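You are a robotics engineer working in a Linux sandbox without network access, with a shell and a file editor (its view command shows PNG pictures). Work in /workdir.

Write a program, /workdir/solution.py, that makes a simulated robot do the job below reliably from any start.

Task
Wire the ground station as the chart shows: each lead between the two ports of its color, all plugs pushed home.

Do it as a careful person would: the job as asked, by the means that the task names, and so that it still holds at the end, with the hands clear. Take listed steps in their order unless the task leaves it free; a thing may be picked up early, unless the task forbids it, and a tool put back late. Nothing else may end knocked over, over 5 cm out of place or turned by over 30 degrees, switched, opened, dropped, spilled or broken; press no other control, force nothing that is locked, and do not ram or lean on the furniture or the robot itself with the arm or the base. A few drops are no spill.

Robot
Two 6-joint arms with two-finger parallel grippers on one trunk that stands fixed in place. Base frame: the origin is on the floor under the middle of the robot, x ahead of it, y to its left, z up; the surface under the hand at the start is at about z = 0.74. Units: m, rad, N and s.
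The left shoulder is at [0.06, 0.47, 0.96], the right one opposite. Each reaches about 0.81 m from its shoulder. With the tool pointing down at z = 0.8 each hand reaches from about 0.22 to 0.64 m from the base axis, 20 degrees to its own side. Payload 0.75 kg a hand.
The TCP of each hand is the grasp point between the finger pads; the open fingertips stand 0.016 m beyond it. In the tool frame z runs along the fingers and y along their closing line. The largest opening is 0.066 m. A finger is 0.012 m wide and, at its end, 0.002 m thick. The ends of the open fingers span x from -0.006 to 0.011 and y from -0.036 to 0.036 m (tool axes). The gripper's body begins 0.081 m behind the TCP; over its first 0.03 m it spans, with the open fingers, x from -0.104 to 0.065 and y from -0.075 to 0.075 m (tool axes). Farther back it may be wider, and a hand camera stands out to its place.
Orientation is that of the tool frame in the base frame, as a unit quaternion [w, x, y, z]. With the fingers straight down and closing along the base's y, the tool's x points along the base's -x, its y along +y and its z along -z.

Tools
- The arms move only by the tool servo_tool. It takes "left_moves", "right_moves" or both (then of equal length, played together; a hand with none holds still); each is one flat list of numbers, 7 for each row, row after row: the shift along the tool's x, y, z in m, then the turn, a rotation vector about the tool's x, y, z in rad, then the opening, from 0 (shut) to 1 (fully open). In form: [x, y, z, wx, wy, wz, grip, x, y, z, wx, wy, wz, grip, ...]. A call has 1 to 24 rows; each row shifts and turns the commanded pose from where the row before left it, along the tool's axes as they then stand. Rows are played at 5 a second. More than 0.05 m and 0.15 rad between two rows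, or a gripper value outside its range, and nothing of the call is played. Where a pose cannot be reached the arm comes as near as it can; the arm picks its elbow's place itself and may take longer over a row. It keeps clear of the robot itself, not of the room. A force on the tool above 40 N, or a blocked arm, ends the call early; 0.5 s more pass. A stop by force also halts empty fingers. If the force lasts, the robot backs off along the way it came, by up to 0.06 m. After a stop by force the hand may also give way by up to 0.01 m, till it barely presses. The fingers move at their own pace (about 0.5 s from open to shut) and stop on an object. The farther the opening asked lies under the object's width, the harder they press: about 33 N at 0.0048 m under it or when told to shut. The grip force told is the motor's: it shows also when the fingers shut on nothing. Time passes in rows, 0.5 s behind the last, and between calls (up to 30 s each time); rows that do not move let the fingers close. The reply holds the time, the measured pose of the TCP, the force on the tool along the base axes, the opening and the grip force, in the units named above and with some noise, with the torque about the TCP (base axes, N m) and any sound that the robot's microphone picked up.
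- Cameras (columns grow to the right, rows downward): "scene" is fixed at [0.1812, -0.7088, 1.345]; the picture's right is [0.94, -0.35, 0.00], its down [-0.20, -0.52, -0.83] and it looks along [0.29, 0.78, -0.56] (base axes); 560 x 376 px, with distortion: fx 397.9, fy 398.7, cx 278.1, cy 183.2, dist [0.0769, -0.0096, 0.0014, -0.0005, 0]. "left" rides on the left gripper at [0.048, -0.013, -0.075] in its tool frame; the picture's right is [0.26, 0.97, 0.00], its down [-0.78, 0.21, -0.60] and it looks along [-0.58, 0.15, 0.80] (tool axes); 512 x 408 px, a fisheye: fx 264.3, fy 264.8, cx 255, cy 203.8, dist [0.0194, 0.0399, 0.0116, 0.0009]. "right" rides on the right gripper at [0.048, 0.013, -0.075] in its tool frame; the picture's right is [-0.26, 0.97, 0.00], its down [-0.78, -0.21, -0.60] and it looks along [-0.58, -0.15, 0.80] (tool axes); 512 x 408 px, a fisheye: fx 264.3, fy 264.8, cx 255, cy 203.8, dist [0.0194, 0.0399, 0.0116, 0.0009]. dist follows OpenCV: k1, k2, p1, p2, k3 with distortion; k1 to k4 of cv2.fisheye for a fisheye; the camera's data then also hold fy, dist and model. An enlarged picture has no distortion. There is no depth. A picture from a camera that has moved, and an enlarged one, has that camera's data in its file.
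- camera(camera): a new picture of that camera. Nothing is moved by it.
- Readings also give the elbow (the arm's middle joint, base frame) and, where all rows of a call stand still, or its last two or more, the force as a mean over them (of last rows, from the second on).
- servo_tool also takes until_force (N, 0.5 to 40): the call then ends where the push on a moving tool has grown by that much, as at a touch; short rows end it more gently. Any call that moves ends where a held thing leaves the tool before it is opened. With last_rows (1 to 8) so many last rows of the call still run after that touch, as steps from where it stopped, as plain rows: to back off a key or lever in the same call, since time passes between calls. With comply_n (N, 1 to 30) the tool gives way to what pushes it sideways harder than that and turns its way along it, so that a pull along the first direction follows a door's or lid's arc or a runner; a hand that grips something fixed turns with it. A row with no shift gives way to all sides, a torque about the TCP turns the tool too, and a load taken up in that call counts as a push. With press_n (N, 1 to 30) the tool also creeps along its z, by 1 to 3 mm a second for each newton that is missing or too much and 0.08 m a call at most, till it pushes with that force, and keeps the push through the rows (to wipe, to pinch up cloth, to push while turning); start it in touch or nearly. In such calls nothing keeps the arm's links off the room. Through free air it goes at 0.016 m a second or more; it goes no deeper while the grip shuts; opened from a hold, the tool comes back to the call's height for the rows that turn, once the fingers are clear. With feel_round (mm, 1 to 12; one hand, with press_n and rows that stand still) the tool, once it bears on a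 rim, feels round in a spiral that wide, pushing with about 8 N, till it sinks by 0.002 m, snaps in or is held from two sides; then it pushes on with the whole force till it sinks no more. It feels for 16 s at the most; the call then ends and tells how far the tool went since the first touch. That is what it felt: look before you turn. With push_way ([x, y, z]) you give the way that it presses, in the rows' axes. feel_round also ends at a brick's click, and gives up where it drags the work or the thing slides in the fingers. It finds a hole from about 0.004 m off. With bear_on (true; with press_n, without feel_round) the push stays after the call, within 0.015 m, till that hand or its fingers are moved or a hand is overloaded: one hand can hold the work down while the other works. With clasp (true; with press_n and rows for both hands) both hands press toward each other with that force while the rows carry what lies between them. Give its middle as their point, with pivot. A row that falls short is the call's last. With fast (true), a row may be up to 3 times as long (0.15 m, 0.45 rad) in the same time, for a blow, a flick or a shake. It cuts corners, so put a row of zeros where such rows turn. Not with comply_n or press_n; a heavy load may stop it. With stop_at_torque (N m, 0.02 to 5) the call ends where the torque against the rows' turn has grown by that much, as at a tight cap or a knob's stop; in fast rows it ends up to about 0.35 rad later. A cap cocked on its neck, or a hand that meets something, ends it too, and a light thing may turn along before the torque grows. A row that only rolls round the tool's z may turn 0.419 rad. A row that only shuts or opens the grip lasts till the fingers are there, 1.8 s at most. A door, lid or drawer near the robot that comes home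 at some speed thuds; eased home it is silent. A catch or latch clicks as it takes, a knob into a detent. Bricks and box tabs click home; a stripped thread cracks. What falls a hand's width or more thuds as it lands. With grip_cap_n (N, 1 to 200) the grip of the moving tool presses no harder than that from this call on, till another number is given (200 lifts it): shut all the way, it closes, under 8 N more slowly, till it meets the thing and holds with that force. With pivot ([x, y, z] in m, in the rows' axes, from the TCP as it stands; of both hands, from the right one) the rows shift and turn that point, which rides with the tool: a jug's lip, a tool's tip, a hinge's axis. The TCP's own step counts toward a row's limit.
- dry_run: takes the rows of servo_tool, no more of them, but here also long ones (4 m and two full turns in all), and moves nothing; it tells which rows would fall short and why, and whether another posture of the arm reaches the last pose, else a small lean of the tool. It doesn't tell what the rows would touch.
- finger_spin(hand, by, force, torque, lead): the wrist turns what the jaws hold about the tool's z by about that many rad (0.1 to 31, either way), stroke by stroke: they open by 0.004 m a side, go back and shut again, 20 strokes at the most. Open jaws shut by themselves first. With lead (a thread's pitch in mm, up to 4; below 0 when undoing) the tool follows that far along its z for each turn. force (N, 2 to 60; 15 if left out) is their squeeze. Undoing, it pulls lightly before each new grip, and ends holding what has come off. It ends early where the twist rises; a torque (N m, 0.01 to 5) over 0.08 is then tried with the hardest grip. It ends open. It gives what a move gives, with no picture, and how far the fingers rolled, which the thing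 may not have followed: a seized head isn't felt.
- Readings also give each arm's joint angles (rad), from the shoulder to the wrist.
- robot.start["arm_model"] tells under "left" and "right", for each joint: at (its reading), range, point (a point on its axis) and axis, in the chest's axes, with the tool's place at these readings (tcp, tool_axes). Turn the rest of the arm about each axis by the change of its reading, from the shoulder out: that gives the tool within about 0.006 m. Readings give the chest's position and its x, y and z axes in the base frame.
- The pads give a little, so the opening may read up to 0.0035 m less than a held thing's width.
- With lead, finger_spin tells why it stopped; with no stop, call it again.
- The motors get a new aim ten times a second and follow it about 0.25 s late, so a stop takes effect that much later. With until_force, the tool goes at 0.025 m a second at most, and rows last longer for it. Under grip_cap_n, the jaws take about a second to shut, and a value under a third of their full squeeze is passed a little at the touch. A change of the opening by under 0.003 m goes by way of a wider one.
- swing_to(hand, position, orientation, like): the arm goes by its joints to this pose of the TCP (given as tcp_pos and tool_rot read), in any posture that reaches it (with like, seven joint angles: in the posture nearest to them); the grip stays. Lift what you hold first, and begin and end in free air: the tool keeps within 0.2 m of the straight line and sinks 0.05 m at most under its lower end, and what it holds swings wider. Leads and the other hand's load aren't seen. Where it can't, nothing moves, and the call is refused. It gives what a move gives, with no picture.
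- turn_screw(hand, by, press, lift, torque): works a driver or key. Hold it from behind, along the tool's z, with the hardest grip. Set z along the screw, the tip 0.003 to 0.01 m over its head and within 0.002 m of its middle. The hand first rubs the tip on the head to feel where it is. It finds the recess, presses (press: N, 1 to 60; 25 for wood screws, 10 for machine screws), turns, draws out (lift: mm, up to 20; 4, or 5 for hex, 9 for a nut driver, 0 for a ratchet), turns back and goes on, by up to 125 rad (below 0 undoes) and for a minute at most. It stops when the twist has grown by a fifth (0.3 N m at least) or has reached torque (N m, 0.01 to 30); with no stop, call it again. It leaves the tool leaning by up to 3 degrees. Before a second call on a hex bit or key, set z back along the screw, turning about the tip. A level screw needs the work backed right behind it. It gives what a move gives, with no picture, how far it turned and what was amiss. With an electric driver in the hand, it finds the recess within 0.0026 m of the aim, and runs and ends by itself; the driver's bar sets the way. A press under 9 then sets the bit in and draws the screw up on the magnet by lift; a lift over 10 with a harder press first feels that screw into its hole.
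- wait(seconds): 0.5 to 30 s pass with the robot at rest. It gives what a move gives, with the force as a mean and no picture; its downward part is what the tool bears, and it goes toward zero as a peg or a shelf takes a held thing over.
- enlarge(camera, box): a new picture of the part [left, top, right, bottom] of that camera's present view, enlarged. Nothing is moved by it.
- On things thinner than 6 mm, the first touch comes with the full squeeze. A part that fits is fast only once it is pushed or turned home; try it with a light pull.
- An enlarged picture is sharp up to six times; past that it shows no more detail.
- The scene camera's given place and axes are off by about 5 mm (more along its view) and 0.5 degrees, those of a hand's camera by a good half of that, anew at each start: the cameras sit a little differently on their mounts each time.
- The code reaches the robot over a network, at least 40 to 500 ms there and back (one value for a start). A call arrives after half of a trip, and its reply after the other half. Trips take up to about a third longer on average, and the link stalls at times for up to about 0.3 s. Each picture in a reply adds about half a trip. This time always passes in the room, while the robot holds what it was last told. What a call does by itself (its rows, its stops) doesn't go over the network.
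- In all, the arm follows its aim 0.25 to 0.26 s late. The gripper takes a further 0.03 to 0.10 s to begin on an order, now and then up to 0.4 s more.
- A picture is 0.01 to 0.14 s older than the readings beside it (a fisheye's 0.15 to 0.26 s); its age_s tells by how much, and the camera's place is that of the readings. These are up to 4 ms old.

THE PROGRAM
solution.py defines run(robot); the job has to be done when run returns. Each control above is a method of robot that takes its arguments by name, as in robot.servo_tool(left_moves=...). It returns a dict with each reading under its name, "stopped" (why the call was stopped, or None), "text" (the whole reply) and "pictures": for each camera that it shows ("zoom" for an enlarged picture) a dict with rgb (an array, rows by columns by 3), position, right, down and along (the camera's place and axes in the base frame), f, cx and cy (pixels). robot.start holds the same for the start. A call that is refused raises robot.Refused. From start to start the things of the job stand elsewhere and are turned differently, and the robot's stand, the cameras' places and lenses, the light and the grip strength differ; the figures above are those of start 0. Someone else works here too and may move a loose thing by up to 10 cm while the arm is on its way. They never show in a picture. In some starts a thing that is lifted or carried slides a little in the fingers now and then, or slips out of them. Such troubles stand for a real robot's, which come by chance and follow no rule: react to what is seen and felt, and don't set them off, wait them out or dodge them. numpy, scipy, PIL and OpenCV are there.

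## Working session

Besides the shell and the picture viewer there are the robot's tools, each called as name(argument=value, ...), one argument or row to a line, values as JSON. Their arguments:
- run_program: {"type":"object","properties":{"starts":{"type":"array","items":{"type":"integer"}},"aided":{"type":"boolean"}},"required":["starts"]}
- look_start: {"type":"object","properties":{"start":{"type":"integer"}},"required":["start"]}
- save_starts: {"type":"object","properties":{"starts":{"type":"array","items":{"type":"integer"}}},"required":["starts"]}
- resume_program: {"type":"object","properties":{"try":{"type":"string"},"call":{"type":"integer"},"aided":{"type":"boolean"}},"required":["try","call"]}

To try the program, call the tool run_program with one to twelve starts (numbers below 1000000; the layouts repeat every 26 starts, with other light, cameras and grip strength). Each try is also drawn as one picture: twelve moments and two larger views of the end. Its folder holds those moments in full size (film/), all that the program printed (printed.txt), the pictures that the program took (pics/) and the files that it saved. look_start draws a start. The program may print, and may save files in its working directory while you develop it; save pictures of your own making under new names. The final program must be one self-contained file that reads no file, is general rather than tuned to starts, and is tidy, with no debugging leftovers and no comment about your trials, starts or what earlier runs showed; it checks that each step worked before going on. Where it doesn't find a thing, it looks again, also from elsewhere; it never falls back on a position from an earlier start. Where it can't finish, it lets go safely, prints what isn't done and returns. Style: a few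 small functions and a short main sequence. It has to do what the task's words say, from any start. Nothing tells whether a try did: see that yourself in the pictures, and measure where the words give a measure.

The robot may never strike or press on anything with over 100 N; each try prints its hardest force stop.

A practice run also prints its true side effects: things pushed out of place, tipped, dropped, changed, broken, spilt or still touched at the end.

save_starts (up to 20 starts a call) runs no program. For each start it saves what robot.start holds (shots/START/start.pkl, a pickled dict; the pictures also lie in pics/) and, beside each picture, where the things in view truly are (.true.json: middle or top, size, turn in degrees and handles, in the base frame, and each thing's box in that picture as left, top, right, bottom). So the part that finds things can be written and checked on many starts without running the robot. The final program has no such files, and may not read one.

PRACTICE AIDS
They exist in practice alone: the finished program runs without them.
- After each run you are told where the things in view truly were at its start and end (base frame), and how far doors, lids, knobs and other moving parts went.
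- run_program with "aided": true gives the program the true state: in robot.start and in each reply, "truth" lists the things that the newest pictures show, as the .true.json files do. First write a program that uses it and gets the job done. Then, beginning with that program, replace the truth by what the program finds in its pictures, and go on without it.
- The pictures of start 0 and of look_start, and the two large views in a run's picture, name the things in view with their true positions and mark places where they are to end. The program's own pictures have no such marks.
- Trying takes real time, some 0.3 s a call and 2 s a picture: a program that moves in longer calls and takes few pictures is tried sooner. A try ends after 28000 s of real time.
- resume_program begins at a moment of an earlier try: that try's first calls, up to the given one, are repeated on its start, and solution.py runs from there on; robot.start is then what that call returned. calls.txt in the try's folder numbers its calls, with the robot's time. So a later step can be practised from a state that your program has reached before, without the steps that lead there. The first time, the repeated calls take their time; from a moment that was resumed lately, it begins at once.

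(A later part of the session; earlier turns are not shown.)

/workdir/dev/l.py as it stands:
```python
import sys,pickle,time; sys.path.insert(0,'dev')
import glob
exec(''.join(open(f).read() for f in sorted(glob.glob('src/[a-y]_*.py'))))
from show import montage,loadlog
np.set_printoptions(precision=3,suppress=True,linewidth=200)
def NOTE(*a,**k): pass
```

```bash
cd /workdir && cat src/f_work.py | head -420
```

```text
# ---------------------------------------------------------------- the work

@dataclass
class Port:
    box: str
    label: str
    colour: str
    place: np.ndarray
    views: dict = field(default_factory=dict)  # for each arm that reaches it: place, skew and attitude, as that arm has them
    release: tuple = None  # once a plug was let go in it: the arm that did so, and its pose
    filled: bool = False
    home: bool = False
    tries: int = 0
    failures: int = 0  # since the lead was last moved
    tugs: list = field(default_factory=list)  # the places where the lead was taken to be moved


def find_boxes(arms):
    """The rough middle of each box's front, from views along the desk."""
    best = {box: (0.0, None) for box in CHART}
    for x, rise, first in ((0.34, 0.14, 0.3), (0.3, 0.12, 0.36), (0.36, 0.16, 0.33)):
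        for arm in arms:
            for y in np.arange(first, -0.01, -0.12) * arm.sign:
                arm.move((x, y, DESK + rise), attitude(0, 0, 20))
                found = spot_faces(arm.look(np.array([x + 0.2, y, DESK + PORT_HEIGHT]), 130))
                best = {box: max(best[box], found[box], key=lambda match: match[0]) for box in CHART}
            arm.park()
        if all(score > 0.55 for score, _ in best.values()):
            break
    return {box: middle for box, (score, middle) in best.items() if score > 0.5}


def plugging_attitude(arm, box, middle):
    """The hand leans sideways to keep the wrist bent and in range, but only a little where it has to clear the tall box."""
    lean = np.interp(arm.sign * middle[1], (-0.01, 0.12, 0.18, 0.33), (-20, 0, 0, 15))
    return attitude(0, arm.sign * (np.clip(lean, -6, 6) if box == "MONITOR" else lean))


def measure_box(arm, box, middle, rot):
    """The middle and the skew of a box's front, as the arm has them where it will line a plug up."""
    for back, aside in ((0.11, 0), (0.13, 0), (0.12, 0.015), (0.12, -0.015)):
        arm.move((middle[0] - back, middle[1] + aside, DESK + 0.08), rot)
        score, rough = spot_faces(arm.look(middle, 110))[box]
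        if score > 0.45:
            arm.move(rough - 0.055 * X - rot @ HELD * (0, 1, 1), rot, step=0.02)
            view = arm.look(rough, 135)
            score, seen, skew = fit_face(view, box, spot_faces(view, 0.11)[box][1])
            NOTE('box', box=box, arm=arm.side, score=score, seen=seen, rough=(seen - rough) * 1000, skew=np.degrees(turn_between(np.eye(3), skew)))
            place = arm.pos + skew.T @ (seen - arm.pos)
            arm.move(arm.aim[0] + (-0.05, 0, 0.02))
            if score > 0.6:
                return place, skew
    return None


def survey(arms):
    """All ports, each measured by the arms that can plug into it."""
    boxes = find_boxes(arms)
    offsets = (Y * PORT_SPACING / 2, -Y * PORT_SPACING / 2)
    ports = {box: [Port(box, *marking, middle + offset) for marking, offset in zip(CHART[box], offsets)]
             for box, middle in boxes.items()}
    for arm in arms:
        for box, middle in sorted(boxes.items(), key=lambda item: -arm.sign * item[1][1]):
            rot = plugging_attitude(arm, box, middle)
            in_reach = [arm.reaches(port.place - BODY_LENGTH / 2 * X - rot @ HELD, rot) for port in ports[box]]
            measured = measure_box(arm, box, middle, rot) if any(in_reach) else None
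            for port, offset, reached in zip(ports[box], offsets, in_reach):
                if measured and reached:
                    port.place = measured[0] + offset
                    port.views[arm] = port.place, measured[1], rot
        arm.park()
    return [port for pair in ports.values() for port in pair if port.views]


def look_over(arms, ports, shift):
    """For each arm, maps of its side of the desk."""
    (front, middle, _), desks = np.mean([port.place for port in ports], axis=0), {arm: [] for arm in arms}
    for arm in arms:
        for x, y, pitch in ((0.29, 0.25, 0), (0.35, 0.27, 15), (0.31, 0.08, 5)):
            outward = np.clip(middle * arm.sign + y + shift[1], -0.02, 0.4)
            arm.move((x + shift[0], outward * arm.sign, DESK + 0.23 + shift[2]), attitude(0, 0, pitch))
            desks[arm].append(DeskMap(arm.look(), np.array([front - 0.17, arm.pos[1]]), (0.21, 0.24)))
        arm.park()
    return desks


def lies_loose(spot, ports):
    """Whether a spot lies before the boxes, and is not the image of a plug that is already in."""
    camera = spot.seen_in.view.place
    seated = np.array([port.place - back * X for port in ports if port.filled and port.colour == spot.colour
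                       for back in (0.013, 0.05)]).reshape(-1, 3)
    images = camera + (seated - camera) * (camera[2] - spot.centre[2]) / (camera[2] - seated[:, 2:])
    return spot.centre[0] < ports[0].place[0] + 0.025 and all(distance(images, spot.centre) > 0.04)


def loose_plugs(desks, ports):
    """The plugs that are still to go in, each from the view that was nearest to it."""
    found = [plug for desk in sum(desks.values(), []) for colour in TINT for plug in desk.plugs(colour)
             if port_for(plug, ports) and lies_loose(plug, ports)]
    plugs = []
    for plug in sorted(found, key=lambda plug: distance(plug.centre, plug.seen_in.view.place)):
        if all(other.colour != plug.colour or distance(other.centre, plug.centre) > 0.06 for other in plugs):
            plugs.append(plug)
    return plugs


def cable_ends(desks, ports):
    """For each lead whose plug does not show, the bit of its cable that lies farthest from its ports."""
    for colour in {port.colour for port in ports if not port.filled}:
        anchor = max((port for port in ports if port.colour == colour), key=lambda port: port.filled).place
        bits = [bit for desk in sum(desks.values(), []) for bit in desk.cable(colour, anchor)
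                if bit.centre[0] < anchor[0] - 0.01 and distance(bit.centre, anchor) < CABLE_LENGTH + 0.08]
        if bits:
            yield max(bits, key=lambda bit: distance(bit.centre, anchor))


def keeps_clear(pos, rot, ports):
    """Whether the hand stays off the boxes, and off the desk beside their row, where other things may stand."""
    x, y, z = (pos + CORNERS @ rot.T).T
    row, tall = [port.place[1] for port in ports], [port.place[1] for port in ports if port.box == "MONITOR"]
    front = min(ports, key=lambda port: abs(port.place[1] - pos[1])).place[0]
    on_box = (x > front - 0.012) & (z < DESK + np.where((np.abs(y[:, None] - tall) < 0.075).any(1), TALL_BOX, LOW_BOX))
    beside = (x > front - 0.175) & (z < DESK + SMALL_THING) & ((y > max(row) + 0.11) | (y < min(row) - 0.11))
    return not any(on_box | beside)


def grasp_attitude(arm, spot, ports, most_slant):
    """How the arm can take hold of a spot, slanted to it as little as the boxes and its reach allow; None if it cannot."""
    heading, slope = np.degrees([np.arctan2(spot.axis[1], spot.axis[0]), np.arcsin(spot.axis[2])])
    if any(port.filled and distance(port.place - 0.02 * X, spot.centre) < 0.075 for port in ports):
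        return None
    for slant in sorted(np.arange(-most_slant, most_slant + 1, 10), key=abs):
        rot = attitude(heading + slant, 0, PITCH + np.clip(slope, -12, 12))
        pos = spot.centre - rot @ HELD
        if abs(heading + slant) < 150 and keeps_clear(pos, rot, ports) and arm.reaches(pos, rot):
            return rot
    return None


def hover(arm, spot, rot, locate):
    """Brings the hand over a spot, and finds the spot and how to take it anew in the view from there."""
    for _ in range(3):
        arm.opening = NARROW + 0.014 * np.linalg.norm(np.cross(spot.axis, rot @ FORWARD))
        pos = spot.centre - rot @ HELD
        arm.move(pos - 0.1 * rot[:, 2] if arm.reaches(pos - 0.1 * rot[:, 2], rot) else pos + 0.06 * Z, rot)
        nearer, rot = locate(DeskMap(arm.look(), spot.centre, (0.14, 0.14)), spot)
        if rot is None:
            break
        if distance(nearer.centre, spot.centre) < 0.04:
            return nearer, rot
        spot = nearer
    raise Trouble(f"the {spot.colour} lead did not lie to hand where it had been seen")


def close_on(arm, spot, rot):
    """Lowers the fingers on both sides of a spot till their tips rest on the desk, shuts them and lifts it."""
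    pos, up = spot.centre - rot @ HELD, rot @ UP
    arm.opening = NARROW + 0.014 * np.linalg.norm(np.cross(spot.axis, rot @ FORWARD))
    arm.settle(pos + 0.012 * up, rot, 0.0012)
    arm.nudge(pos + 0.004 * up, rot, learn=False)
    lag = arm.pos - arm.aim[0]
    for _ in range(12):
        arm.move(arm.aim[0] - 0.002 * up)
        NOTE('  down', at=np.array([FORWARD, Y, UP]) @ rot.T @ (arm.pos - pos) * 1000, turn=np.degrees(turn_between(rot, arm.rot)), F=np.array(STATE['moved'][arm.side + '_wrist_force']))
        pressed = (arm.pos - arm.aim[0] - lag) @ up
        if pressed > 0.0035:
            arm.move(arm.aim[0] + (pressed - 0.001) * up)
            break
    arm.grip(0)
    arm.grip(0)
    NOTE(' shut', at=np.array([FORWARD, Y, UP]) @ rot.T @ (arm.pos - pos) * 1000, slant=float(np.degrees(np.arcsin(np.cross(spot.axis, rot @ FORWARD)[2]))), w=arm.width * 1000)
    arm.move(arm.aim[0] + 0.04 * up - 0.015 * rot @ FORWARD, step=0.015)
    if arm.width < 0.0008:
        raise Trouble(f"the fingers missed the {spot.colour} lead")


def held_plug(arm, colour, view=None):
    """The plug in the fingers, as the hand's camera has it."""
    guess = Spot(colour, arm.pos + arm.rot @ HELD, arm.rot @ FORWARD)
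    plug = fit_body(view or arm.look(guess.centre, 60), guess) if 0.008 < arm.width < 0.015 else None
    if plug is None or distance(plug.centre, guess.centre) > 0.015:
        raise Trouble(f"the {colour} plug is not in the fingers")
    ahead, aside, above = np.array([FORWARD, Y, UP]) @ arm.rot.T @ (plug.centre - guess.centre)
    if not (-0.007 < ahead < 0.007 and above > -0.004 and plug.axis @ guess.axis > np.cos(np.radians(15))):
        raise Trouble(f"the {colour} plug sits badly in the fingers")
    return plug


def pick_up(arm, plug, ports):
    def locate(desk, plug):
        nearer = min(desk.plugs(plug.colour), key=lambda other: distance(other.centre, plug.centre), default=None)
        return nearer, nearer and grasp_attitude(arm, nearer, ports, 40)

    plug, rot = hover(arm, plug, grasp_attitude(arm, plug, ports, 40), locate)
    arm.move(plug.centre - rot @ HELD + 0.032 * rot @ UP, rot)
    for attempt in range(4):
        nearer = fit_body(arm.look(plug.centre, 70), plug)
        rot = nearer and grasp_attitude(arm, nearer, ports, 40)
        if rot is None:
            raise Trouble(f"from close by, the {plug.colour} plug did not lie to hand")
        agreed, plug = attempt and distance(nearer.centre, plug.centre) < 0.005, nearer
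        if agreed:
            break
        arm.settle(plug.centre - rot @ HELD + 0.016 * rot @ UP, rot, 0.002)
    close_on(arm, plug, rot)
    held_plug(arm, plug.colour)


def line_up(arm, port, rot):
    """Holds the plug before its port. Returns the tool's pose for the pin to touch the hole, pointing straight in."""
    place, skew, _ = port.views[arm]
    pin = BODY_LENGTH / 2 + PIN_LENGTH[port.colour]
    goal = place - pin * X - rot @ HELD
    for attempt in range(5):
        viewpoint = goal - (0.018 + 0.002 * attempt) * X - 0.004 * arm.sign * rot[:, 1]
        arm.move(viewpoint - 0.01 * X, rot)
        arm.settle(viewpoint, rot, 0.002)
        view = arm.look(arm.pos + arm.rot @ (HELD + 0.012 * FORWARD), 60)
        plug = held_plug(arm, port.colour, view)
        score, hole = find_mark(view, port.box, HOLE_RADIUS[port.colour], arm.pos + skew @ (place - arm.pos), skew, 0.008)
        if score > 0.55:
            place = arm.pos + skew.T @ (hole - arm.pos)
        correction = turn(np.cross(plug.axis, skew @ X))
        rot, goal = correction @ arm.rot, place - skew.T @ correction @ (plug.centre + pin * plug.axis - arm.pos)
        NOTE('line', score=score, turn=np.degrees(turn_between(arm.rot, rot)), off=(goal - 0.018 * X - 0.004 * arm.sign * rot[:, 1] - arm.pos) * 1000, hole=(place - port.views[arm][0]) * 1000)
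        if score > 0.55 and plug.axis @ skew @ X > np.cos(np.radians(2.5)) and distance(goal - 0.02 * X, arm.pos) < 0.01:
            return goal, rot
    raise Trouble(f"the port {port.box} {port.label} did not show in front of the plug")


def push_home(arm, goal, rot, colour):
    """Feeds the pin into the hole in short steps, pushing harder where it sticks. Tells whether the plug snapped in."""
    push = 0.0
    while True:
        depth, snapped = arm.pos[0] - goal[0], "snap" in arm.heard
        if not snapped and (push > (18 if depth > 0.003 else 9) or depth > PIN_LENGTH[colour] + 0.009):
            return False
        arm.nudge(goal + (depth + 0.0025) * X, rot, learn=False, push=push)
        NOTE('push', err=(arm.pos - goal) * 1000, push=push, colour=colour)
        if snapped:
            return True
        push += 2.5 * (arm.pos[0] - goal[0] < depth + 0.0012)


def let_go(arm, port):
    arm.move(arm.pos, arm.rot)
    arm.grip(NARROW)
    port.release = arm, arm.pos, arm.rot


def inspect(port):
    """Looks whether a plug is in the port, and by its place under the port's label whether it is home. Returns the plug."""
    arm, pos, rot = port.release
    guess, skew = Spot(port.colour, pos + rot @ HELD, rot @ FORWARD), port.views[arm][1]
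    for shift in (-0.012 * X, 0.01 * Z - 0.012 * X, -0.022 * X):
        arm.move(pos + 0.035 * rot @ UP + shift, rot, step=0.015)
        arm.opening = WIDE
        view = arm.look(guess.centre + 0.01 * X + 0.005 * Z, 75)
        plug = fit_body(view, guess)
        port.filled = port.home = plug is not None and distance(plug.centre, guess.centre) < 0.016
        NOTE('seated', port=port.box + port.label, off=plug and (plug.centre - guess.centre) * 1000)
        if port.filled:
            label = plug.centre + BODY_LENGTH / 2 * plug.axis + LABEL_RISE * skew @ Z
            score, seen = find_mark(view, port.box, port.label, label, skew, 0.008)
            NOTE('label', score=score, rise=(seen - label) @ skew * 1000)
            port.home = score < 0.5 or (seen - label) @ skew @ Z < 0.0005
            return plug
    return None


def secure(port):
    """Checks the plug in a port. If it stands out, takes it again and pushes it home."""
    plug = inspect(port)
    for _ in range(2):
        if port.filled and not port.home:
            arm, _, rot = port.release
            arm.opening = NARROW
            for height in (0.02, 0.008, 0):
                arm.settle(plug.centre - rot @ HELD + height * rot @ UP, rot, 0.001)
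            arm.grip(0)
            NOTE('again', w=arm.width * 1000)
            push_home(arm, arm.pos - 0.006 * X, rot, port.colour)
            let_go(arm, port)
            plug = inspect(port)


def plug_in(arm, port):
    """Carries the held plug to its port and pushes it home. After a miss it backs off, looks again and aims a little aside."""
    place, _, rot = port.views[arm]
    arm.move((min(arm.aim[0][0], place[0] - 0.11), arm.aim[0][1], CARRY_HEIGHT))
    arm.move((place[0] - 0.11, place[1], CARRY_HEIGHT), rot)
    for offset in (0 * Z, 0 * Z, -Z, Z, Y, -Y):
        goal, rot = line_up(arm, port, rot)
        for short in (0.011, 0.008, 0.005, 0.002):
            arm.nudge(goal + 0.002 * offset - short * X, rot)
        NOTE('before', err=(arm.pos - goal) * 1000, colour=port.colour)
        if push_home(arm, goal + 0.002 * offset, rot, port.colour):
            let_go(arm, port)
            secure(port)
            break
        arm.move(goal - 0.02 * X, rot, step=0.008)
    if not port.filled:
        raise Trouble(f"the {port.colour} plug did not snap into {port.box} {port.label}")


def check_all(arms, ports):
    """Looks at every plug once more, and counts a port as free if its plug has come out."""
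    for arm in arms:
        own = [port for port in ports if port.release and port.release[0] is arm]
        for port in own:
            _, pos, rot = port.release
            arm.move(pos + (-0.06, 0, 0.055), rot)
            secure(port)
            arm.move(pos + (-0.06, 0, 0.055))
        if own:
            arm.park()


def pinned_length(plug, port, ports):
    """How far behind a plug a lead lies across its cable that it would hook and pull out on the way to this port; else 0."""
    lengths = [0.0]
    for colour in {other.colour for other in ports if other.filled} - {plug.colour}:
        if sum(distance(other.place, port.place) for other in ports if other.colour == colour) > CABLE_LENGTH + 0.05:
            lengths += [distance(point, plug.centre) for point in plug.seen_in.crossings(plug.colour, colour)
                        if (point - plug.centre)[1] * (point - port.place)[1] < 0]
    return max(length for length in lengths if length < 0.15)


def holds(arm, desk, near, ports, most_slant):
    """The free bits of a cable that lie on the desk and that the arm can take, nearest to a spot first, with attitudes."""
    for bit in desk.cable(near.colour, near.centre):
        raised = any(port.filled and port.colour == bit.colour and distance(port.place, bit.centre) < 0.17 for port in ports)
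        if raised or desk.crowded(bit, 0.035, 0.02):
            continue
        for way in sorted((1, -1), key=lambda way: -way * bit.axis @ near.axis):
            spot = Spot(bit.colour, bit.centre, way * bit.axis, desk)
            rot = grasp_attitude(arm, spot, ports, most_slant)
            if rot is not None:
                yield spot, rot


def drag_cost(desks, plug, port, ports, spot, rot, end):
    """How poor a choice it is to drag a spot to this end. The cable leaves the fingers straight and then trails behind."""
    length, trailing = distance(spot.centre, plug.centre), unit(plug.centre - end)
    directness = spot.axis @ unit(plug.centre - spot.centre)
    straight = np.sign(directness) * rot @ FORWARD
    rest = CABLE_LENGTH - 1.2 * length if abs(directness) > 0.7 else 0
    taut = any(distance(end, other.place) > max(distance(spot.centre, other.place), rest)
               for other in ports if other.filled and other.colour == plug.colour)
    if taut or trailing @ straight < 0 or distance(end, plug.centre) < length + 0.05:
        return np.inf
    way = unit(0.05 * straight + (length - 0.04) * trailing)
    drawn = Spot(plug.colour, end + (length + 0.015) * way, way)
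    cost = length + distance(end, spot.centre) + 0.15 * np.linalg.norm(np.cross(spot.axis, straight))
    cost += 0.5 * (1 - abs(directness)) + 0.3 * sum(distance(spot.centre, place) < 0.02 for place in port.tugs)
    cost += 0.3 * any(desk.crowded(drawn, half_width=0.025) for desk in sum(desks.values(), []))
    cost += 3 * max(0, drawn.centre[0] - (port.place[0] - 0.11))
    if arm_for(drawn, port, ports, 0) is None:
        cost += 1 + 4 * distance(drawn.centre, port.place - 0.17 * X)
    return cost


def plan_tug(desks, plug, port, ports):
    """The arm, the bit of cable, the attitude and the end of a drag that brings a plug to hand; None if there is none."""
    ends = [np.array([x, y, plug.centre[2]]) for x, y in product(np.arange(0.26, 0.43, 0.04), np.arange(-0.36, 0.37, 0.04))]
    plans, least = [], max(0.045, pinned_length(plug, port, ports))
    for arm in desks:
        for desk in desks[arm]:
            usable = (hold for hold in holds(arm, desk, plug, ports, 50) if distance(hold[0].centre, plug.centre) > least)
            for spot, rot in islice(usable, 0, 22, 7):
                plans += [(drag_cost(desks, plug, port, ports, spot, rot, end), arm, spot, rot, end)
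                          for end in ends if arm.reaches(end - rot @ HELD, rot) and keeps_clear(end - rot @ HELD, rot, ports)]
    cost, *plan = min(plans, key=lambda plan: plan[0], default=[np.inf])
    NOTE('plan', cost=float(cost), n=len(plans))
    return plan if cost < np.inf else None


def tug(arm, spot, rot, end, ports):
    """Takes a lead by its cable and drags it along the desk."""
    def locate(desk, spot):
        return next(holds(arm, desk, spot, ports, 60), (None, None))

    spot, rot = hover(arm, spot, rot, locate)
    for height in (0.032, 0.018):
        arm.move(spot.centre - rot @ HELD + height * Z, rot)
        spot, rot = locate(DeskMap(arm.look(), spot.centre, (0.05, 0.05)), spot)
        if rot is None:
            raise Trouble("from close by, the cable did not lie to hand")
    close_on(arm, Spot(spot.colour, spot.centre + 0.004 * rot @ FORWARD, spot.axis), rot)
    arm.move((*(end - rot @ HELD)[:2], DESK + 0.045), step=0.015)
    NOTE('dragged', w=arm.width * 1000)


def withdraw(arm, ports):
    """Lays down whatever the fingers hold, clear of the boxes, and parks the arm."""
    for _ in range(3):
        try:
            if arm.opening == 0 and arm.width > 0.0008:
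                clear = min(arm.pos[0], ports[0].place[0] - 0.11)
                arm.move((clear, *arm.pos[1:]), arm.rot, step=0.015)
                arm.nudge(np.array([clear, arm.pos[1], DESK + 0.027]), attitude(angles_of(arm.rot)[0], 0), learn=False)
            arm.grip(arm.opening or NARROW)
            return arm.park()
        except Trouble as trouble:
            print(trouble)
            arm.opening = NARROW


def port_for(plug, ports):
    """Of the free ports of a plug's colour, the one toward which it lies."""
    free = [port for port in ports if port.colour == plug.colour and not port.filled]
    return min(free, key=lambda port: abs(port.place - plug.centre - 0.3 * plug.axis)[1], default=None)


def arm_for(plug, port, ports, most_slant=20):
    """The arm that reaches the port and can take the plug most squarely; None if there is none."""
    arms = sorted(port.views, key=lambda arm: distance(arm.shoulder, plug.centre))
    return next((arm for slant in range(0, most_slant + 1, 10) for arm in arms
                 if grasp_attitude(arm, plug, ports, slant) is not None), None)
```

```bash
cd /workdir && cat src/f_work.py | tail -n +421; cat src/z_hook.py; cat mk.sh; ls dev
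```

```text
def urgency(plug, ports):
    """Plugs near the boxes come first, before cables hang over them. One that its other end will draw along can wait."""
    port = port_for(plug, ports)
    drawn_along = arm_for(plug, port, ports) is None and any(
        other is not port and other.colour == plug.colour and not other.filled
        and distance(other.place, plug.centre) > CABLE_LENGTH + 0.08 for other in ports)
    waits = 0.15 * (drawn_along and plug.centre[0] < port.place[0] - 0.09) + 0.04 * plug.seen_in.crowded(plug)
    return plug.centre[0] - waits + (0.15 - 0.04 * port.tries if port.tries else 0)


def handle(desks, plug, ports, in_sight):
    """Plugs a plug in, or draws it to a better place if it cannot be picked up where it lies. Tells whether it is in."""
    port = port_for(plug, ports)
    arm = arm_for(plug, port, ports) if in_sight else None
    entangled = plug.seen_in.crowded(plug) and len(port.tugs) < 2 or pinned_length(plug, port, ports) and len(port.tugs) < 4
    awkward = arm is None or port.failures > 1 or entangled
    NOTE('handle', colour=plug.colour, at=plug.centre, port=port.box + port.label, arm=arm and arm.side, awkward=bool(awkward), crowded=plug.seen_in.crowded(plug), pinned=float(pinned_length(plug, port, ports)))
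    drag = plan_tug(desks, plug, port, ports) if awkward else None
    port.tries += 1
    try:
        if drag:
            arm, port.failures = drag[0], 0
            port.tugs.append(drag[1].centre)
            NOTE('tug', arm=arm.side, at=drag[1].centre, angles=angles_of(drag[2]), end=drag[3])
            tug(*drag, ports)
        elif arm:
            pick_up(arm, plug, ports)
            plug_in(arm, port)
    except Trouble as trouble:
        print(trouble)
        port.failures += 1
    if arm:
        withdraw(arm, ports)
    return port.filled


def wire(arms, ports):
    """Looks at the desk and deals with the most urgent plug, till all plugs are seen to be in."""
    misses = 0
    for _ in range(MOST_ROUNDS):
        try:
            desks = look_over(arms, ports, LOOK_SHIFTS[misses % len(LOOK_SHIFTS)])
            plug = max(loose_plugs(desks, ports), key=lambda plug: urgency(plug, ports), default=None)
            misses = 0 if plug else misses + 1
            if misses and misses % len(LOOK_SHIFTS) == 0:
                plug = next(cable_ends(desks, ports), None)
            if plug and not handle(desks, plug, ports, in_sight=not misses) or all(port.filled for port in ports):
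                check_all(arms, ports)
                if all(port.filled for port in ports):
                    return
        except Trouble as trouble:
            print(trouble)
            for arm in arms:
                withdraw(arm, ports)
    check_all(arms, ports)


def run(robot):
    arms, ports = [Arm(robot, side) for side in ("left", "right")], []
    try:
        for arm in arms:
            arm.calibrate()
            arm.park()
        ports = survey(arms)
        if ports:
            wire(arms, ports)
    except Trouble as trouble:
        print(trouble)
        for arm in arms:
            withdraw(arm, ports)
    done = {(port.box, port.label) for port in ports if port.home}
    missing = [f"{box} {label}" for box in CHART for label, _ in CHART[box] if (box, label) not in done]
    print("Not pushed home: " + ", ".join(missing) if missing else "All eight plugs are home.")


# ======================================================== development hooks
import pickle, sys, traceback
np.set_printoptions(precision=3, suppress=True, linewidth=200)
MOST_ROUNDS = 26
LOG, STATE = [], dict(calls=0, reply=None, moved=None, arm=None)
def fmt(v):
    if isinstance(v, np.ndarray): return '[' + ' '.join(f'{x:.3f}' if np.abs(v).max() < 0.8 and np.abs(v).max() > 0.2 and len(v) == 3 and abs(v[2] - 0.76) < 0.06 else f'{x:.1f}' for x in v) + ']'
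    return f'{v:.2f}' if isinstance(v, float) else str(v)
def true_plug(colour, pos):
    t = [t for t in (STATE['reply'].get('truth') or []) if t['name'] == colour + ' plug']
    return min(t, key=lambda t: distance(np.array(t['centre']), pos), default=None)
def NOTE(tag, **k):
    extra = ''
    if tag in ('before', 'in', 'felt', 'push'):
        a, r = STATE['arm'], STATE['moved']; t = true_plug(k.pop('colour'), a.pos)
        extra = f" F{fmt(np.array(r[a.side + '_wrist_force']))} w{a.width * 1000:.1f} {r.get('heard') or ''}" + (f" true {t['centre']} {t['yaw']} {t['tilt']}" if t else '')
        if tag == 'felt': extra += ' | ' + ' '.join(l for l in r['text'].split('\n') if ':' not in l or 'stop' in l or 'fe' in l[:3])[:300]
    _print(f"{STATE['calls']:4d}", tag, ' '.join(f'{n}={fmt(v)}' for n, v in k.items()) + extra, file=NOTES, flush=True)
NOTES, _print = open('notes.txt', 'w'), print
def print(*a):
    _print(*a, file=NOTES, flush=True)
    if str(a[0]).startswith(('All', 'Not')): _print(*a)
class Proxy:
    def __init__(self, robot): self._r = robot; self.start = robot.start; self.Refused = robot.Refused
    def __getattr__(self, name):
        f = getattr(self._r, name)
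        def call(**k):
            r = f(**k); STATE['calls'] += 1; STATE['time'] = r.get('time'); STATE['reply'] = r
            if name == 'servo_tool': STATE['moved'] = r
            else: STATE['pic'] = next(iter(r['pictures'].values()))
            return r
        return call
_look = Arm.look
def look(self, *a):
    v = _look(self, *a); STATE['arm'] = self
    LOG.append(dict(tag=sys._getframe(1).f_code.co_name, call=STATE['calls'], side=self.side, pic=STATE['pic'], balance=self.balance, truth=STATE['reply'].get('truth'), pos=self.pos, rot=self.rot, width=self.width, shift=self.rot @ self.mount_error))
    return v
Arm.look = look
_fit = fit_body
def fit_body(view, guess):
    p = _fit(view, guess); a = STATE['arm']; t = true_plug(guess.colour, guess.centre)
    LOG[-1].update(guess=(guess.colour, guess.centre, guess.axis), fit=p and (p.centre, p.axis))
    if p:
        B = np.array([FORWARD, Y, UP]) @ a.rot.T; ax = B @ p.axis
        NOTE('  fit', q=float(QUALITY[0]), tool=B @ (p.centre - a.pos - a.rot @ HELD) * 1000, yaw_pitch=np.degrees(ax[1:]), w=a.width * 1000, true=t and (t['centre'], t['yaw'], t['tilt']))
    else: NOTE('  fit failed', q=float(QUALITY[0]))
    return p
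_run = run
def run(robot):
    try: _run(Proxy(robot))
    except Exception: traceback.print_exc(file=sys.stdout)
    finally:
        for e in LOG: e['pic'] = dict(e['pic'], rgb=None, png=cv2.imencode('.png', e['pic']['rgb'])[1])
        pickle.dump(LOG, open('log.pkl', 'wb'))
#!/bin/bash
cd /workdir; cat src/[a-y]_*.py src/z_hook.py > solution.py; python3 -m pyflakes solution.py 2>/dev/null; python3 -c "import ast;ast.parse(open('solution.py').read())"
a1.py
a2.py
a3.py
a4.py
arm1.py
c1.py
e1.py
e2.py
e3.py
e4.py
e5.py
e6.py
e7.py
e8.py
ed1.py
ed2.py
f1.py
f2.py
f3.py
geo.py
h1.py
ik.py
k1.py
l.py
lib0.py
m1.py
m2.py
m3.py
p1.py
p2.py
q.sh
r1.py
r2.py
r3.py
r4.py
r5.py
r6.py
r7.py
r8.py
s.sh
show.py
sub.py
t1.py
t2.py
t3.py
t4.py
tr.py
u1.py
u2.py
u3.py
u4.py
u5.py
u6.py
v1.py
w1.py
x1.py
x1a.py
x1b.py
x2.py
```

```bash
cd /workdir && cat dev/u6.py dev/w1.py dev/q.sh dev/t1.py dev/sub.py; ls; ls runs 2>/dev/null | tail -30
```

```text
exec(open('dev/t1.py').read().split("if __name__")[0])
import glob,os,re
from multiprocessing import Pool
def replay(run):
    """yields call, note line, desks, ports, arms for each handle event"""
    s=int(run.split('start')[1]); arms,ports,T,off=setup(s%26); log=loadlog(run)
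    f=f'runs/{run}/notes.txt' if os.path.exists(f'runs/{run}/notes.txt') else f'runs/{run}/printed.txt'
    lines=open(f).read().split('\n')
    for l in lines:
        m=re.search(r' box box=(\w+) arm=(\w+) score=\S+ seen=\[(.*?)\]',l)
        if m:
            c=np.array([float(x) for x in m[3].split()])
            for p,d in zip([p for p in ports if p.box==m[1]],(0.03,-0.03)): p.place=np.array([c[0],c[1]+d,0.78])
    for p in ports:
        p.views={}
        for arm in arms:
            rot = plugging_attitude(arm, p.box, p.place)
            if arm.reaches(p.place - BODY_LENGTH / 2 * X - rot @ HELD, rot): p.views[arm]=(p.place,np.eye(3),rot)
    for l in lines:
        w=l.split()
        if len(w)>2 and w[1]=='seated':
            [p for p in ports if 'port='+p.box+p.label==w[2]][0].filled='None' not in l
        if len(w)>2 and w[1]=='handle':
            call=int(w[0]); D={a:[] for a in arms}
            for e in log:
                if e['tag']=='look_over' and call-26<=e['call']<=call:
                    D[arms[e['side']=='right']].append(DeskMap(View(e['pic'],e['balance'],e['shift']),np.array([ports[0].place[0]-0.17,e['pos'][1]]),(0.21,0.24)))
            yield call,l,D,ports,arms
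def work(run):
    out=[]
    for call,l,D,ports,arms in replay(run):
        for pl in loose_plugs(D,ports):
            port=port_for(pl,ports); n=pinned_length(pl,port,ports)
            if n:
                d=plan_tug(D,pl,port,ports) if 'port='+port.box+port.label in l else 0
                out.append(f"{run} {call} {pl.colour} {pl.centre} {port.box}{port.label} {n:.3f} {d and (d[0].side,d[1].centre,angles_of(d[2]),d[3])}")
    return out
if __name__=='__main__':
    with Pool(2) as p:
        for o in p.imap(work,[os.path.basename(r) for r in sorted(glob.glob('runs/02[12]_*'))]):
            for l in o: print(l)
# one stitched top view of the desk per round: w1.py RUN lo hi [cols size]
exec(open('dev/l.py').read())
run,lo,hi=sys.argv[1],int(sys.argv[2]),int(sys.argv[3])
L=[e for e in loadlog(run) if e['tag']=='look_over']
import re,os
notes=open(f'runs/{run}/notes.txt').read().split('\n')
ims=[];labels=[]
for i in range(0,len(L)-5,6):
    G=L[i:i+6]; call=G[-1]['call']
    if not lo<=call<=hi: continue
    best=None
    for e in G:
        v=View(e['pic'],e['balance'],e['shift'])
        rgb,P=v.flatten(np.r_[0.355,0.05,DESK+BODY_RADIUS],-Y,-X,(0.46,0.205),0.001)
        w=v.pixels(P); ins=((w>2)&(w<np.array(v.rgb.shape[1::-1])-3)).all(2)
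        dark=cv2.dilate(cv2.morphologyEx(np.uint8(rgb.max(2)<0.33),cv2.MORPH_OPEN,disc(15)),disc(15))
        cost=distance(P,v.place)+(~ins)*10+dark*1.0
        if best is None: best,img=cost,rgb*ins[...,None]
        else: m=cost<best; img[m]=(rgb*ins[...,None])[m]; best=np.minimum(best,cost)
    img=(img*255).clip(0,255).astype(np.uint8).copy()
    px=lambda p:(int((0.05+0.46-p[1])*1000),int((0.355+0.205-p[0])*1000))
    lab=str(call)
    for l in notes:
        w=l.split()
        if w and w[0].isdigit() and call<=int(w[0])<=call+4:
            V=[np.array([float(x) for x in m.split()]) for m in re.findall(r'\[(.*?)\]',l)]
            if w[1]=='handle': cv2.circle(img,px(V[0]),20,(255,0,255),2); lab+=' '+w[6][5:]+' '+w[7][4:]
            if w[1]=='tug': cv2.arrowedLine(img,px(V[0]),px(V[2]),(0,255,255),2,tipLength=0.1); lab+=' tug '+w[2][4:]
    ims.append(img); labels.append(lab)
montage(ims,int(sys.argv[4]) if len(sys.argv)>4 else 3,int(sys.argv[5]) if len(sys.argv)>5 else 640,labels=labels)
#!/bin/bash
# very compact: tugs, troubles and missed pushes
for r in "$@"; do f=runs/$r/notes.txt; [ -f $f ] || f=runs/$r/printed.txt
echo "== $r"
awk '/ push /{last=$0; if(index($0,"snap")) {last=""; skip=1} else if(skip){last=""}; next} {if(last!="")print "MISS" last; last=""; skip=0}
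/ handle /{printf "%s%s %s %s%s%s %s %s\n", "", $1, substr($3,8), $4 " " $5, "] ", substr($7,6), substr($8,5), ($10=="crowded=True"?"crowded":"") ($11=="pinned=0.00"?"":" " $11)}
/ tug /{print "      " $0} /fit failed|resync| again /{print "      " $0} /^[a-zA-Z]/{print "   !! " $0}' $f | cut -c1-130; done
# offline: which arm / slant / tug for each true plug; view poses reachable
exec(open('dev/l.py').read())
import json
class R: pass
def setup(s):
    r=R(); r.start=pickle.load(open(f'shots/{s}/start.pkl','rb')); arms=[Arm(r,x) for x in ('left','right')]
    T={}; off=0
    for c in ('scene','left','right'):
        for t in json.load(open(f'shots/{s}/pics/000_{c}.true.json'))['things']:
            if t['name']=='peg block': off=t['centre'][1]-0.415
            if 'plug' in t['name']: T[(t['name'].split()[0],'L' if t['centre'][1]>0.03 else 'R')]=t
    ports=[]
    for box,y in zip(CHART,(0.24,0.085,-0.07,-0.24)):
        for m,d in zip(CHART[box],(0.03,-0.03)):
            p=Port(box,*m,np.array([0.53,y+off+d,0.78]))
            for arm in arms:
                rot = plugging_attitude(arm, box, np.array([0.53, y+off, 0.78]))
                if arm.reaches(p.place - BODY_LENGTH / 2 * X - rot @ HELD, rot): p.views[arm]=(p.place,np.eye(3),rot)
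            ports.append(p)
    return arms,ports,T,off
if __name__=='__main__':
  for s in range(26):
    arms,ports,T,off=setup(s); row=f'{s:2d} {off:+.2f} '+' '.join(''.join(a.side[0] for a in p.views).ljust(2) for p in ports)+' | '
    for c in ('red','blue','yellow','green'):
        for k in 'LR':
            t=T.get((c,k))
            if not t: row+='   ?   '; continue
            h=np.radians(t['yaw']-90); ax=np.array([np.cos(h),np.sin(h),0]); 
            ax*=np.sign(ax[1])*(1 if k=='L' else -1)
            pl=Spot(c,np.array(t['centre']),ax); port=port_for(pl,ports); a=arm_for(pl,port,ports)
            if a is None: row+=f' {c[0]}{k}:tug'
            else:
                rot=grasp_attitude(a,pl,ports,40); sl=np.degrees(np.arcsin(np.cross(ax,rot@FORWARD)[2])); pos=pl.centre-rot@HELD
                row+=f" {c[0]}{k}:{a.side[0]}{abs(sl)/10:.0f}{' ' if a.reaches(pos-0.1*rot[:,2],rot) else '!' if a.reaches(pos+0.06*Z,rot) else '#'}"
    print(row)
  from r1 import ik
  for sh in LOOK_SHIFTS:
    for m in (-0.1,0,0.1):
        print(sh,m,[ (lambda d,e:(round(d,2),e.round(1).tolist()))(*ik(1,np.array((x+sh[0],np.clip(m+y+sh[1],-0.02,0.4),DESK+0.23+sh[2])),attitude(0,0,p))) for x,y,p in ((0.29, 0.25, 0), (0.35, 0.27, 15), (0.31, 0.08, 5))])
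def sub(f,a,b):
    f='src/'+f+'.py'; s=open(f).read(); assert s.count(a)==1,(f,a,s.count(a)); open(f,'w').write(s.replace(a,b))
def func(f,name,new,indent=''):
    """replace a whole def"""
    import re
    f='src/'+f+'.py'; s=open(f).read()
    m=re.search(r'^'+indent+r'def '+name+r'\(.*?\n(?=\n+'+(indent and '(?:'+indent+r'|)')+r'\S|\Z)',s,re.S|re.M); assert m,name
    open(f,'w').write(s[:m.start()]+new.lstrip('\n')+s[m.end():])
dev
grid.py
mk.sh
mont.py
mont2.py
pics
runs
shots
solution.py
src
src_016
src_017
src_022
start0
v
021_start20
021_start21
021_start4
021_start7
022_start28
022_start29
022_start32
022_start35
022_start37
022_start41
022_start42
022_start43
022_start45
022_start48
022_start49
022_start50
023_start20
023_start4
024_start25
024_start26
024_start31
024_start34
024_start35
024_start38
024_start39
024_start45
024_start48
024_start49
024_start62
024_start74
```

```bash
cd /workdir && cp -r src src_024 && python3 dev/t1.py | head -26 && dev/q.sh 024_start74 024_start49 024_start48 && python3 dev/w1.py 024_start74 0 1300 3 640
```

```text
 0 +0.00 l  l  l  lr lr r  r  r  |  rL:tug rR:l0  bL:l0  bR:r0  yL:l0  yR:r2  gL:tug gR:r0 
 1 +0.00 l  l  l  lr lr r  r  r  |  rL:l0  rR:l0  bL:l0  bR:r0  yL:l2  yR:r0  gL:tug gR:tug
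 2 +0.00 l  l  l  lr lr r  r  r  |  rL:l0  rR:tug bL:l0  bR:r0  yL:l0  yR:r0  gL:tug gR:r0 
 3 +0.05 l  l  l  l  lr lr r  r  |  rL:l0  rR:l0  bL:l0  bR:r0  yL:l2  yR:r1  gL:l0  gR:r0 
 4 +0.00 l  l  l  lr lr r  r  r  |  rL:l0  rR:tug bL:l0  bR:r0  yL:l0  yR:r0! gL:tug gR:r0 
 5 +0.00 l  l  l  lr lr r  r  r  |  rL:l0  rR:tug bL:l0  bR:r0  yL:tug yR:r0  gL:tug gR:r0 
 6 +0.05 l  l  l  l  lr lr r  r  |  rL:l2  rR:tug bL:l0  bR:r0  yL:tug yR:r0  gL:l0  gR:r0 
 7 +0.00 l  l  l  lr lr r  r  r  |  rL:tug rR:tug bL:l0  bR:r0! yL:l0  yR:tug gL:tug gR:r0 
 8 +0.00 l  l  l  lr lr r  r  r  |  rL:l0  rR:l0  bL:l0  bR:r0  yL:l0  yR:r1  gL:tug gR:r2 
 9 +0.00 l  l  l  lr lr r  r  r  |  rL:l0  rR:tug bL:tug bR:r0  yL:tug yR:r0  gL:tug gR:r2 
10 +0.00 l  l  l  lr lr r  r  r  |  rL:tug rR:tug bL:l1  bR:r0! yL:l0  yR:r0! gL:tug gR:tug
11 +0.00 l  l  l  lr lr r  r  r  |  rL:l0  rR:tug bL:l0  bR:r0  yL:tug yR:r2  gL:tug gR:r0 
12 +0.00 l  l  l  lr lr r  r  r  |  rL:l0  rR:tug bL:l0  bR:r0  yL:l0  yR:tug gL:tug gR:r0 
13 -0.05 l  l  l  lr r  r  r  r  |  rL:l0  rR:tug bL:l0  bR:r0  yL:l0! yR:r0  gL:tug gR:r0 
14 -0.10 l  l  lr lr r  r  r  r  |  rL:l1  rR:r0  bL:tug bR:r0  yL:l0! yR:r2  gL:tug gR:r0 
15 +0.05 l  l  l  l  lr lr r  r  |  rL:l0  rR:l0  bL:l0  bR:r0  yL:tug yR:r0  gL:tug gR:tug
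16 +0.10 l  l  l  l  l  lr r  r  |  rL:l0  rR:l0  bL:l0  bR:r0  yL:l0  yR:l1  gL:l0  gR:tug
17 +0.00 l  l  l  lr lr r  r  r  |  rL:tug rR:tug bL:l0  bR:r0  yL:l0  yR:r0  gL:tug gR:r0 
18 -0.10 l  l  lr lr r  r  r  r  |  rL:l2  rR:r0  bL:l2! bR:r0  yL:l0  yR:r1  gL:tug gR:tug
19 +0.00 l  l  l  lr lr r  r  r  |  rL:l0  rR:tug bL:l0  bR:r0  yL:l0  yR:r0  gL:tug gR:r0 
20 +0.10 l  l  l  l  l  lr r  r  |  rL:tug rR:tug bL:l0  bR:r0  yL:l1  yR:l1  gL:l2  gR:r0 
21 +0.00 l  l  l  lr lr r  r  r  |  rL:l0  rR:tug bL:l0  bR:r0  yL:tug yR:r0  gL:tug gR:r0 
22 +0.00 l  l  l  lr lr r  r  r  |  rL:l2  rR:tug bL:l0  bR:r0! yL:l0  yR:r1  gL:tug gR:r0!
23 +0.00 l  l  l  lr lr r  r  r  |  rL:l0  rR:tug bL:l0  bR:r0  yL:l1  yR:tug gL:tug gR:r0 
24 +0.00 l  l  l  lr lr r  r  r  |  rL:l0  rR:tug bL:l0  bR:r0  yL:tug yR:r2  gL:tug gR:tug
25 +0.05 l  l  l  l  lr lr r  r  |  rL:l0  rR:l1  bL:l0  bR:r0! yL:l0  yR:r0  gL:tug gR:tug
== 024_start74
101 red at=[0.484 0.211] RECEIVERDC None 
       101 tug arm=left at=[0.466 0.166 0.746] angles=[70.5 0.0 30.0] end=[0.380 0.240 0.747]
155 red at=[0.404 0.287] RECEIVERDC left 
232 yellow at=[0.446 -0.229] RECORDERIN right 
311 yellow at=[0.456 0.310] RECEIVERAV None crowded
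351 yellow at=[0.456 0.310] RECEIVERAV None crowded
391 yellow at=[0.456 0.310] RECEIVERAV None crowded
431 yellow at=[0.456 0.311] RECEIVERAV None crowded
471 yellow at=[0.456 0.311] RECEIVERAV None crowded
511 red at=[0.406 -0.090] POWERA left 
591 blue at=[0.388 -0.122] MONITORDC right 
677 yellow at=[0.447 0.306] RECEIVERAV None crowded
       677 tug arm=left at=[0.409 0.280 0.746] angles=[40.7 0.0 30.0] end=[0.340 0.320 0.746]
756 green at=[0.349 -0.070] MONITORAV right 
851 green at=[0.331 0.213] RECORDEROUT left crowded pinned=0.06
       851 tug arm=left at=[0.364 0.095 0.746] angles=[-75.8 0.0 30.0] end=[0.340 -0.120 0.746]
   !! the green lead did not lie to hand where it had been seen
913 green at=[0.331 0.213] RECORDEROUT left crowded pinned=0.06
       913 tug arm=right at=[0.390 0.032 0.746] angles=[103.8 -0.0 30.0] end=[0.260 -0.160 0.746]
   !! the green lead did not lie to hand where it had been seen
975 green at=[0.331 0.213] RECORDEROUT left crowded pinned=0.06
       975 tug arm=right at=[0.400 0.001 0.746] angles=[119.4 0.0 30.0] end=[0.300 -0.200 0.746]
   !! the green lead did not lie to hand where it had been seen
1040 green at=[0.332 0.213] RECORDEROUT left crowded pinned=0.06
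      1040 tug arm=left at=[0.364 0.096 0.746] angles=[-76.0 0.0 30.0] end=[0.420 -0.000 0.746]
   !! the green lead did not lie to hand where it had been seen
1102 green at=[0.332 0.213] RECORDEROUT left crowded pinned=0.06
1192 yellow at=[0.411 0.183] RECEIVERAV left 
1274 blue at=[0.313 0.239] POWERB left 
      1342   fit failed q=0.50
      1345   fit failed q=0.50
      1348   fit failed q=0.50
1404 red at=[0.432 0.017] POWERA None crowded
      1418   fit failed q=0.50
      1421   fit failed q=0.50
      1424   fit failed q=0.50
1480 red at=[0.433 0.018] POWERA None crowded
      1494   fit failed q=0.50
      1497   fit failed q=0.50
      1500   fit failed q=0.50
1556 red at=[0.433 0.019] POWERA None crowded
      1556 tug arm=left at=[0.469 0.165 0.746] angles=[60.3 0.0 30.0] end=[0.420 0.280 0.747]
   !! from close by, the cable did not lie to hand
      1583   fit failed q=0.50
      1586   fit failed q=0.50
      1589   fit failed q=0.50
1645 red at=[0.433 0.020] POWERA None crowded
      1645 tug arm=left at=[0.468 0.167 0.746] angles=[70.0 0.0 30.0] end=[0.420 0.280 0.747]
   !! the fingers missed the red lead
      1687   fit failed q=0.50
      1690   fit failed q=0.50
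      1693   fit failed q=0.50
1749 red at=[0.432 0.022] POWERA None crowded
      1749 tug arm=left at=[0.468 0.164 0.746] angles=[68.3 0.0 30.0] end=[0.420 0.280 0.747]
   !! the fingers missed the red lead
      1789   fit failed q=0.50
      1792   fit failed q=0.50
      1795   fit failed q=0.50
      1851 resync off=[-1.6 25.0 5.0]
1851 red at=[0.431 0.023] POWERA None crowded
      1851 tug arm=left at=[0.467 0.164 0.746] angles=[68.9 0.0 30.0] end=[0.420 0.280 0.747]
   !! from close by, the cable did not lie to hand
      1878   fit failed q=0.50
      1881   fit failed q=0.50
      1884   fit failed q=0.50
1940 red at=[0.431 0.025] POWERA None crowded
      1940 tug arm=left at=[0.466 0.163 0.746] angles=[67.6 0.0 30.0] end=[0.420 0.280 0.747]
   !! the fingers missed the red lead
      1981   fit failed q=0.50
      1984   fit failed q=0.50
      1987   fit failed q=0.50
      2033   fit failed q=0.50
      2036   fit failed q=0.50
      2039   fit failed q=0.50
   !! Not pushed home: POWER A
== 024_start49
101 yellow at=[0.474 -0.267] RECORDERIN None 
       101 tug arm=right at=[0.465 -0.222 0.746] angles=[-59.4 0.0 30.0] end=[0.380 -0.240 0.747]
158 yellow at=[0.464 -0.300] RECORDERIN right 
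   !! from close by, the yellow plug did not lie to hand
192 yellow at=[0.464 -0.300] RECORDERIN right 
   !! from close by, the yellow plug did not lie to hand
226 yellow at=[0.464 -0.301] RECORDERIN right 
       226 tug arm=right at=[0.431 -0.267 0.746] angles=[-46.9 0.0 30.0] end=[0.380 -0.240 0.747]
278 yellow at=[0.419 -0.276] RECORDERIN right 
357 blue at=[0.394 0.309] POWERB left 
438 yellow at=[0.401 0.177] RECEIVERAV left 
517 blue at=[0.382 -0.192] MONITORDC right 
593 red at=[0.365 0.257] RECEIVERDC left 
675 red at=[0.332 -0.132] POWERA left 
759 green at=[0.250 -0.161] MONITORAV None 
       759 tug arm=right at=[0.258 -0.115 0.746] angles=[-93.4 0.0 30.0] end=[0.260 -0.040 0.746]
847 green at=[0.324 0.314] RECORDEROUT None 
       847 tug arm=right at=[0.274 -0.063 0.746] angles=[90.7 0.0 30.0] end=[0.260 -0.320 0.746]
   !! the right arm did not get through: out of reach
   !! the right arm did not get through: out of reach
937 green at=[0.204 -0.200] MONITORAV None 
       937 tug arm=right at=[0.235 -0.164 0.746] angles=[-146.4 0.0 30.0] end=[0.260 -0.120 0.746]
   !! the right arm did not get through: out of reach
1002 green at=[0.319 0.243] RECORDEROUT None  pinned=0.15
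      1002 tug arm=left at=[0.305 0.051 0.746] angles=[-83.8 0.0 30.0] end=[0.300 -0.160 0.746]
   !! Not pushed home: RECORDER OUT, MONITOR AV
== 024_start48
101 red at=[0.484 0.210] RECEIVERDC None 
       101 tug arm=left at=[0.466 0.167 0.746] angles=[70.8 0.0 30.0] end=[0.380 0.240 0.747]
154 red at=[0.406 0.283] RECEIVERDC left 
231 yellow at=[0.447 -0.229] RECORDERIN right 
312 yellow at=[0.453 0.309] RECEIVERAV None crowded
352 yellow at=[0.452 0.309] RECEIVERAV None crowded
392 red at=[0.409 -0.090] POWERA left 
   !! the red plug sits badly in the fingers
462 red at=[0.412 -0.070] POWERA left 
544 yellow at=[0.447 0.308] RECEIVERAV None crowded
       544 tug arm=left at=[0.408 0.283 0.746] angles=[36.5 0.0 30.0] end=[0.340 0.320 0.746]
618 blue at=[0.391 -0.122] MONITORDC right 
697 yellow at=[0.403 0.328] RECEIVERAV left crowded
       697 tug arm=right at=[0.314 0.145 0.746] angles=[89.0 0.0 30.0] end=[0.340 0.040 0.747]
   !! the fingers missed the yellow lead
775 yellow at=[0.402 0.327] RECEIVERAV left crowded
859 green at=[0.350 -0.071] MONITORAV right 
   !! the green plug sits badly in the fingers
       895   fit failed q=0.50
       898   fit failed q=0.50
       901   fit failed q=0.50
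952 red at=[0.512 0.225] RECEIVERDC None 
       952 tug arm=left at=[0.385 0.268 0.746] angles=[13.1 -0.0 30.0] end=[0.300 0.160 0.747]
   !! the fingers missed the red lead
       982   fit failed q=0.50
       985   fit failed q=0.50
       988   fit failed q=0.50
1039 red at=[0.501 0.229] RECEIVERDC None 
      1039 tug arm=left at=[0.364 0.268 0.746] angles=[-145.1 0.0 30.0] end=[0.300 0.080 0.747]
   !! from close by, the cable did not lie to hand
      1055   fit failed q=0.50
      1058   fit failed q=0.50
      1061   fit failed q=0.50
1112 red at=[0.502 0.228] RECEIVERDC None 
      1112 tug arm=left at=[0.403 0.277 0.746] angles=[10.1 0.0 30.0] end=[0.300 0.280 0.747]
   !! the fingers missed the red lead
      1145   fit failed q=0.50
      1148   fit failed q=0.50
      1151   fit failed q=0.50
1202 green at=[0.345 -0.067] MONITORAV right 
1283 blue at=[0.311 0.241] POWERB left 
1365 red at=[0.500 0.223] RECEIVERDC None 
      1365 tug arm=left at=[0.361 0.222 0.746] angles=[-149.6 0.0 30.0] end=[0.260 0.240 0.747]
      1400   fit failed q=0.50
      1403   fit failed q=0.50
      1406   fit failed q=0.50
1467 green at=[0.339 0.185] RECORDEROUT left crowded pinned=0.06
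1555 red at=[0.381 0.179] RECEIVERDC left crowded
   !! All eight plugs are home.
```

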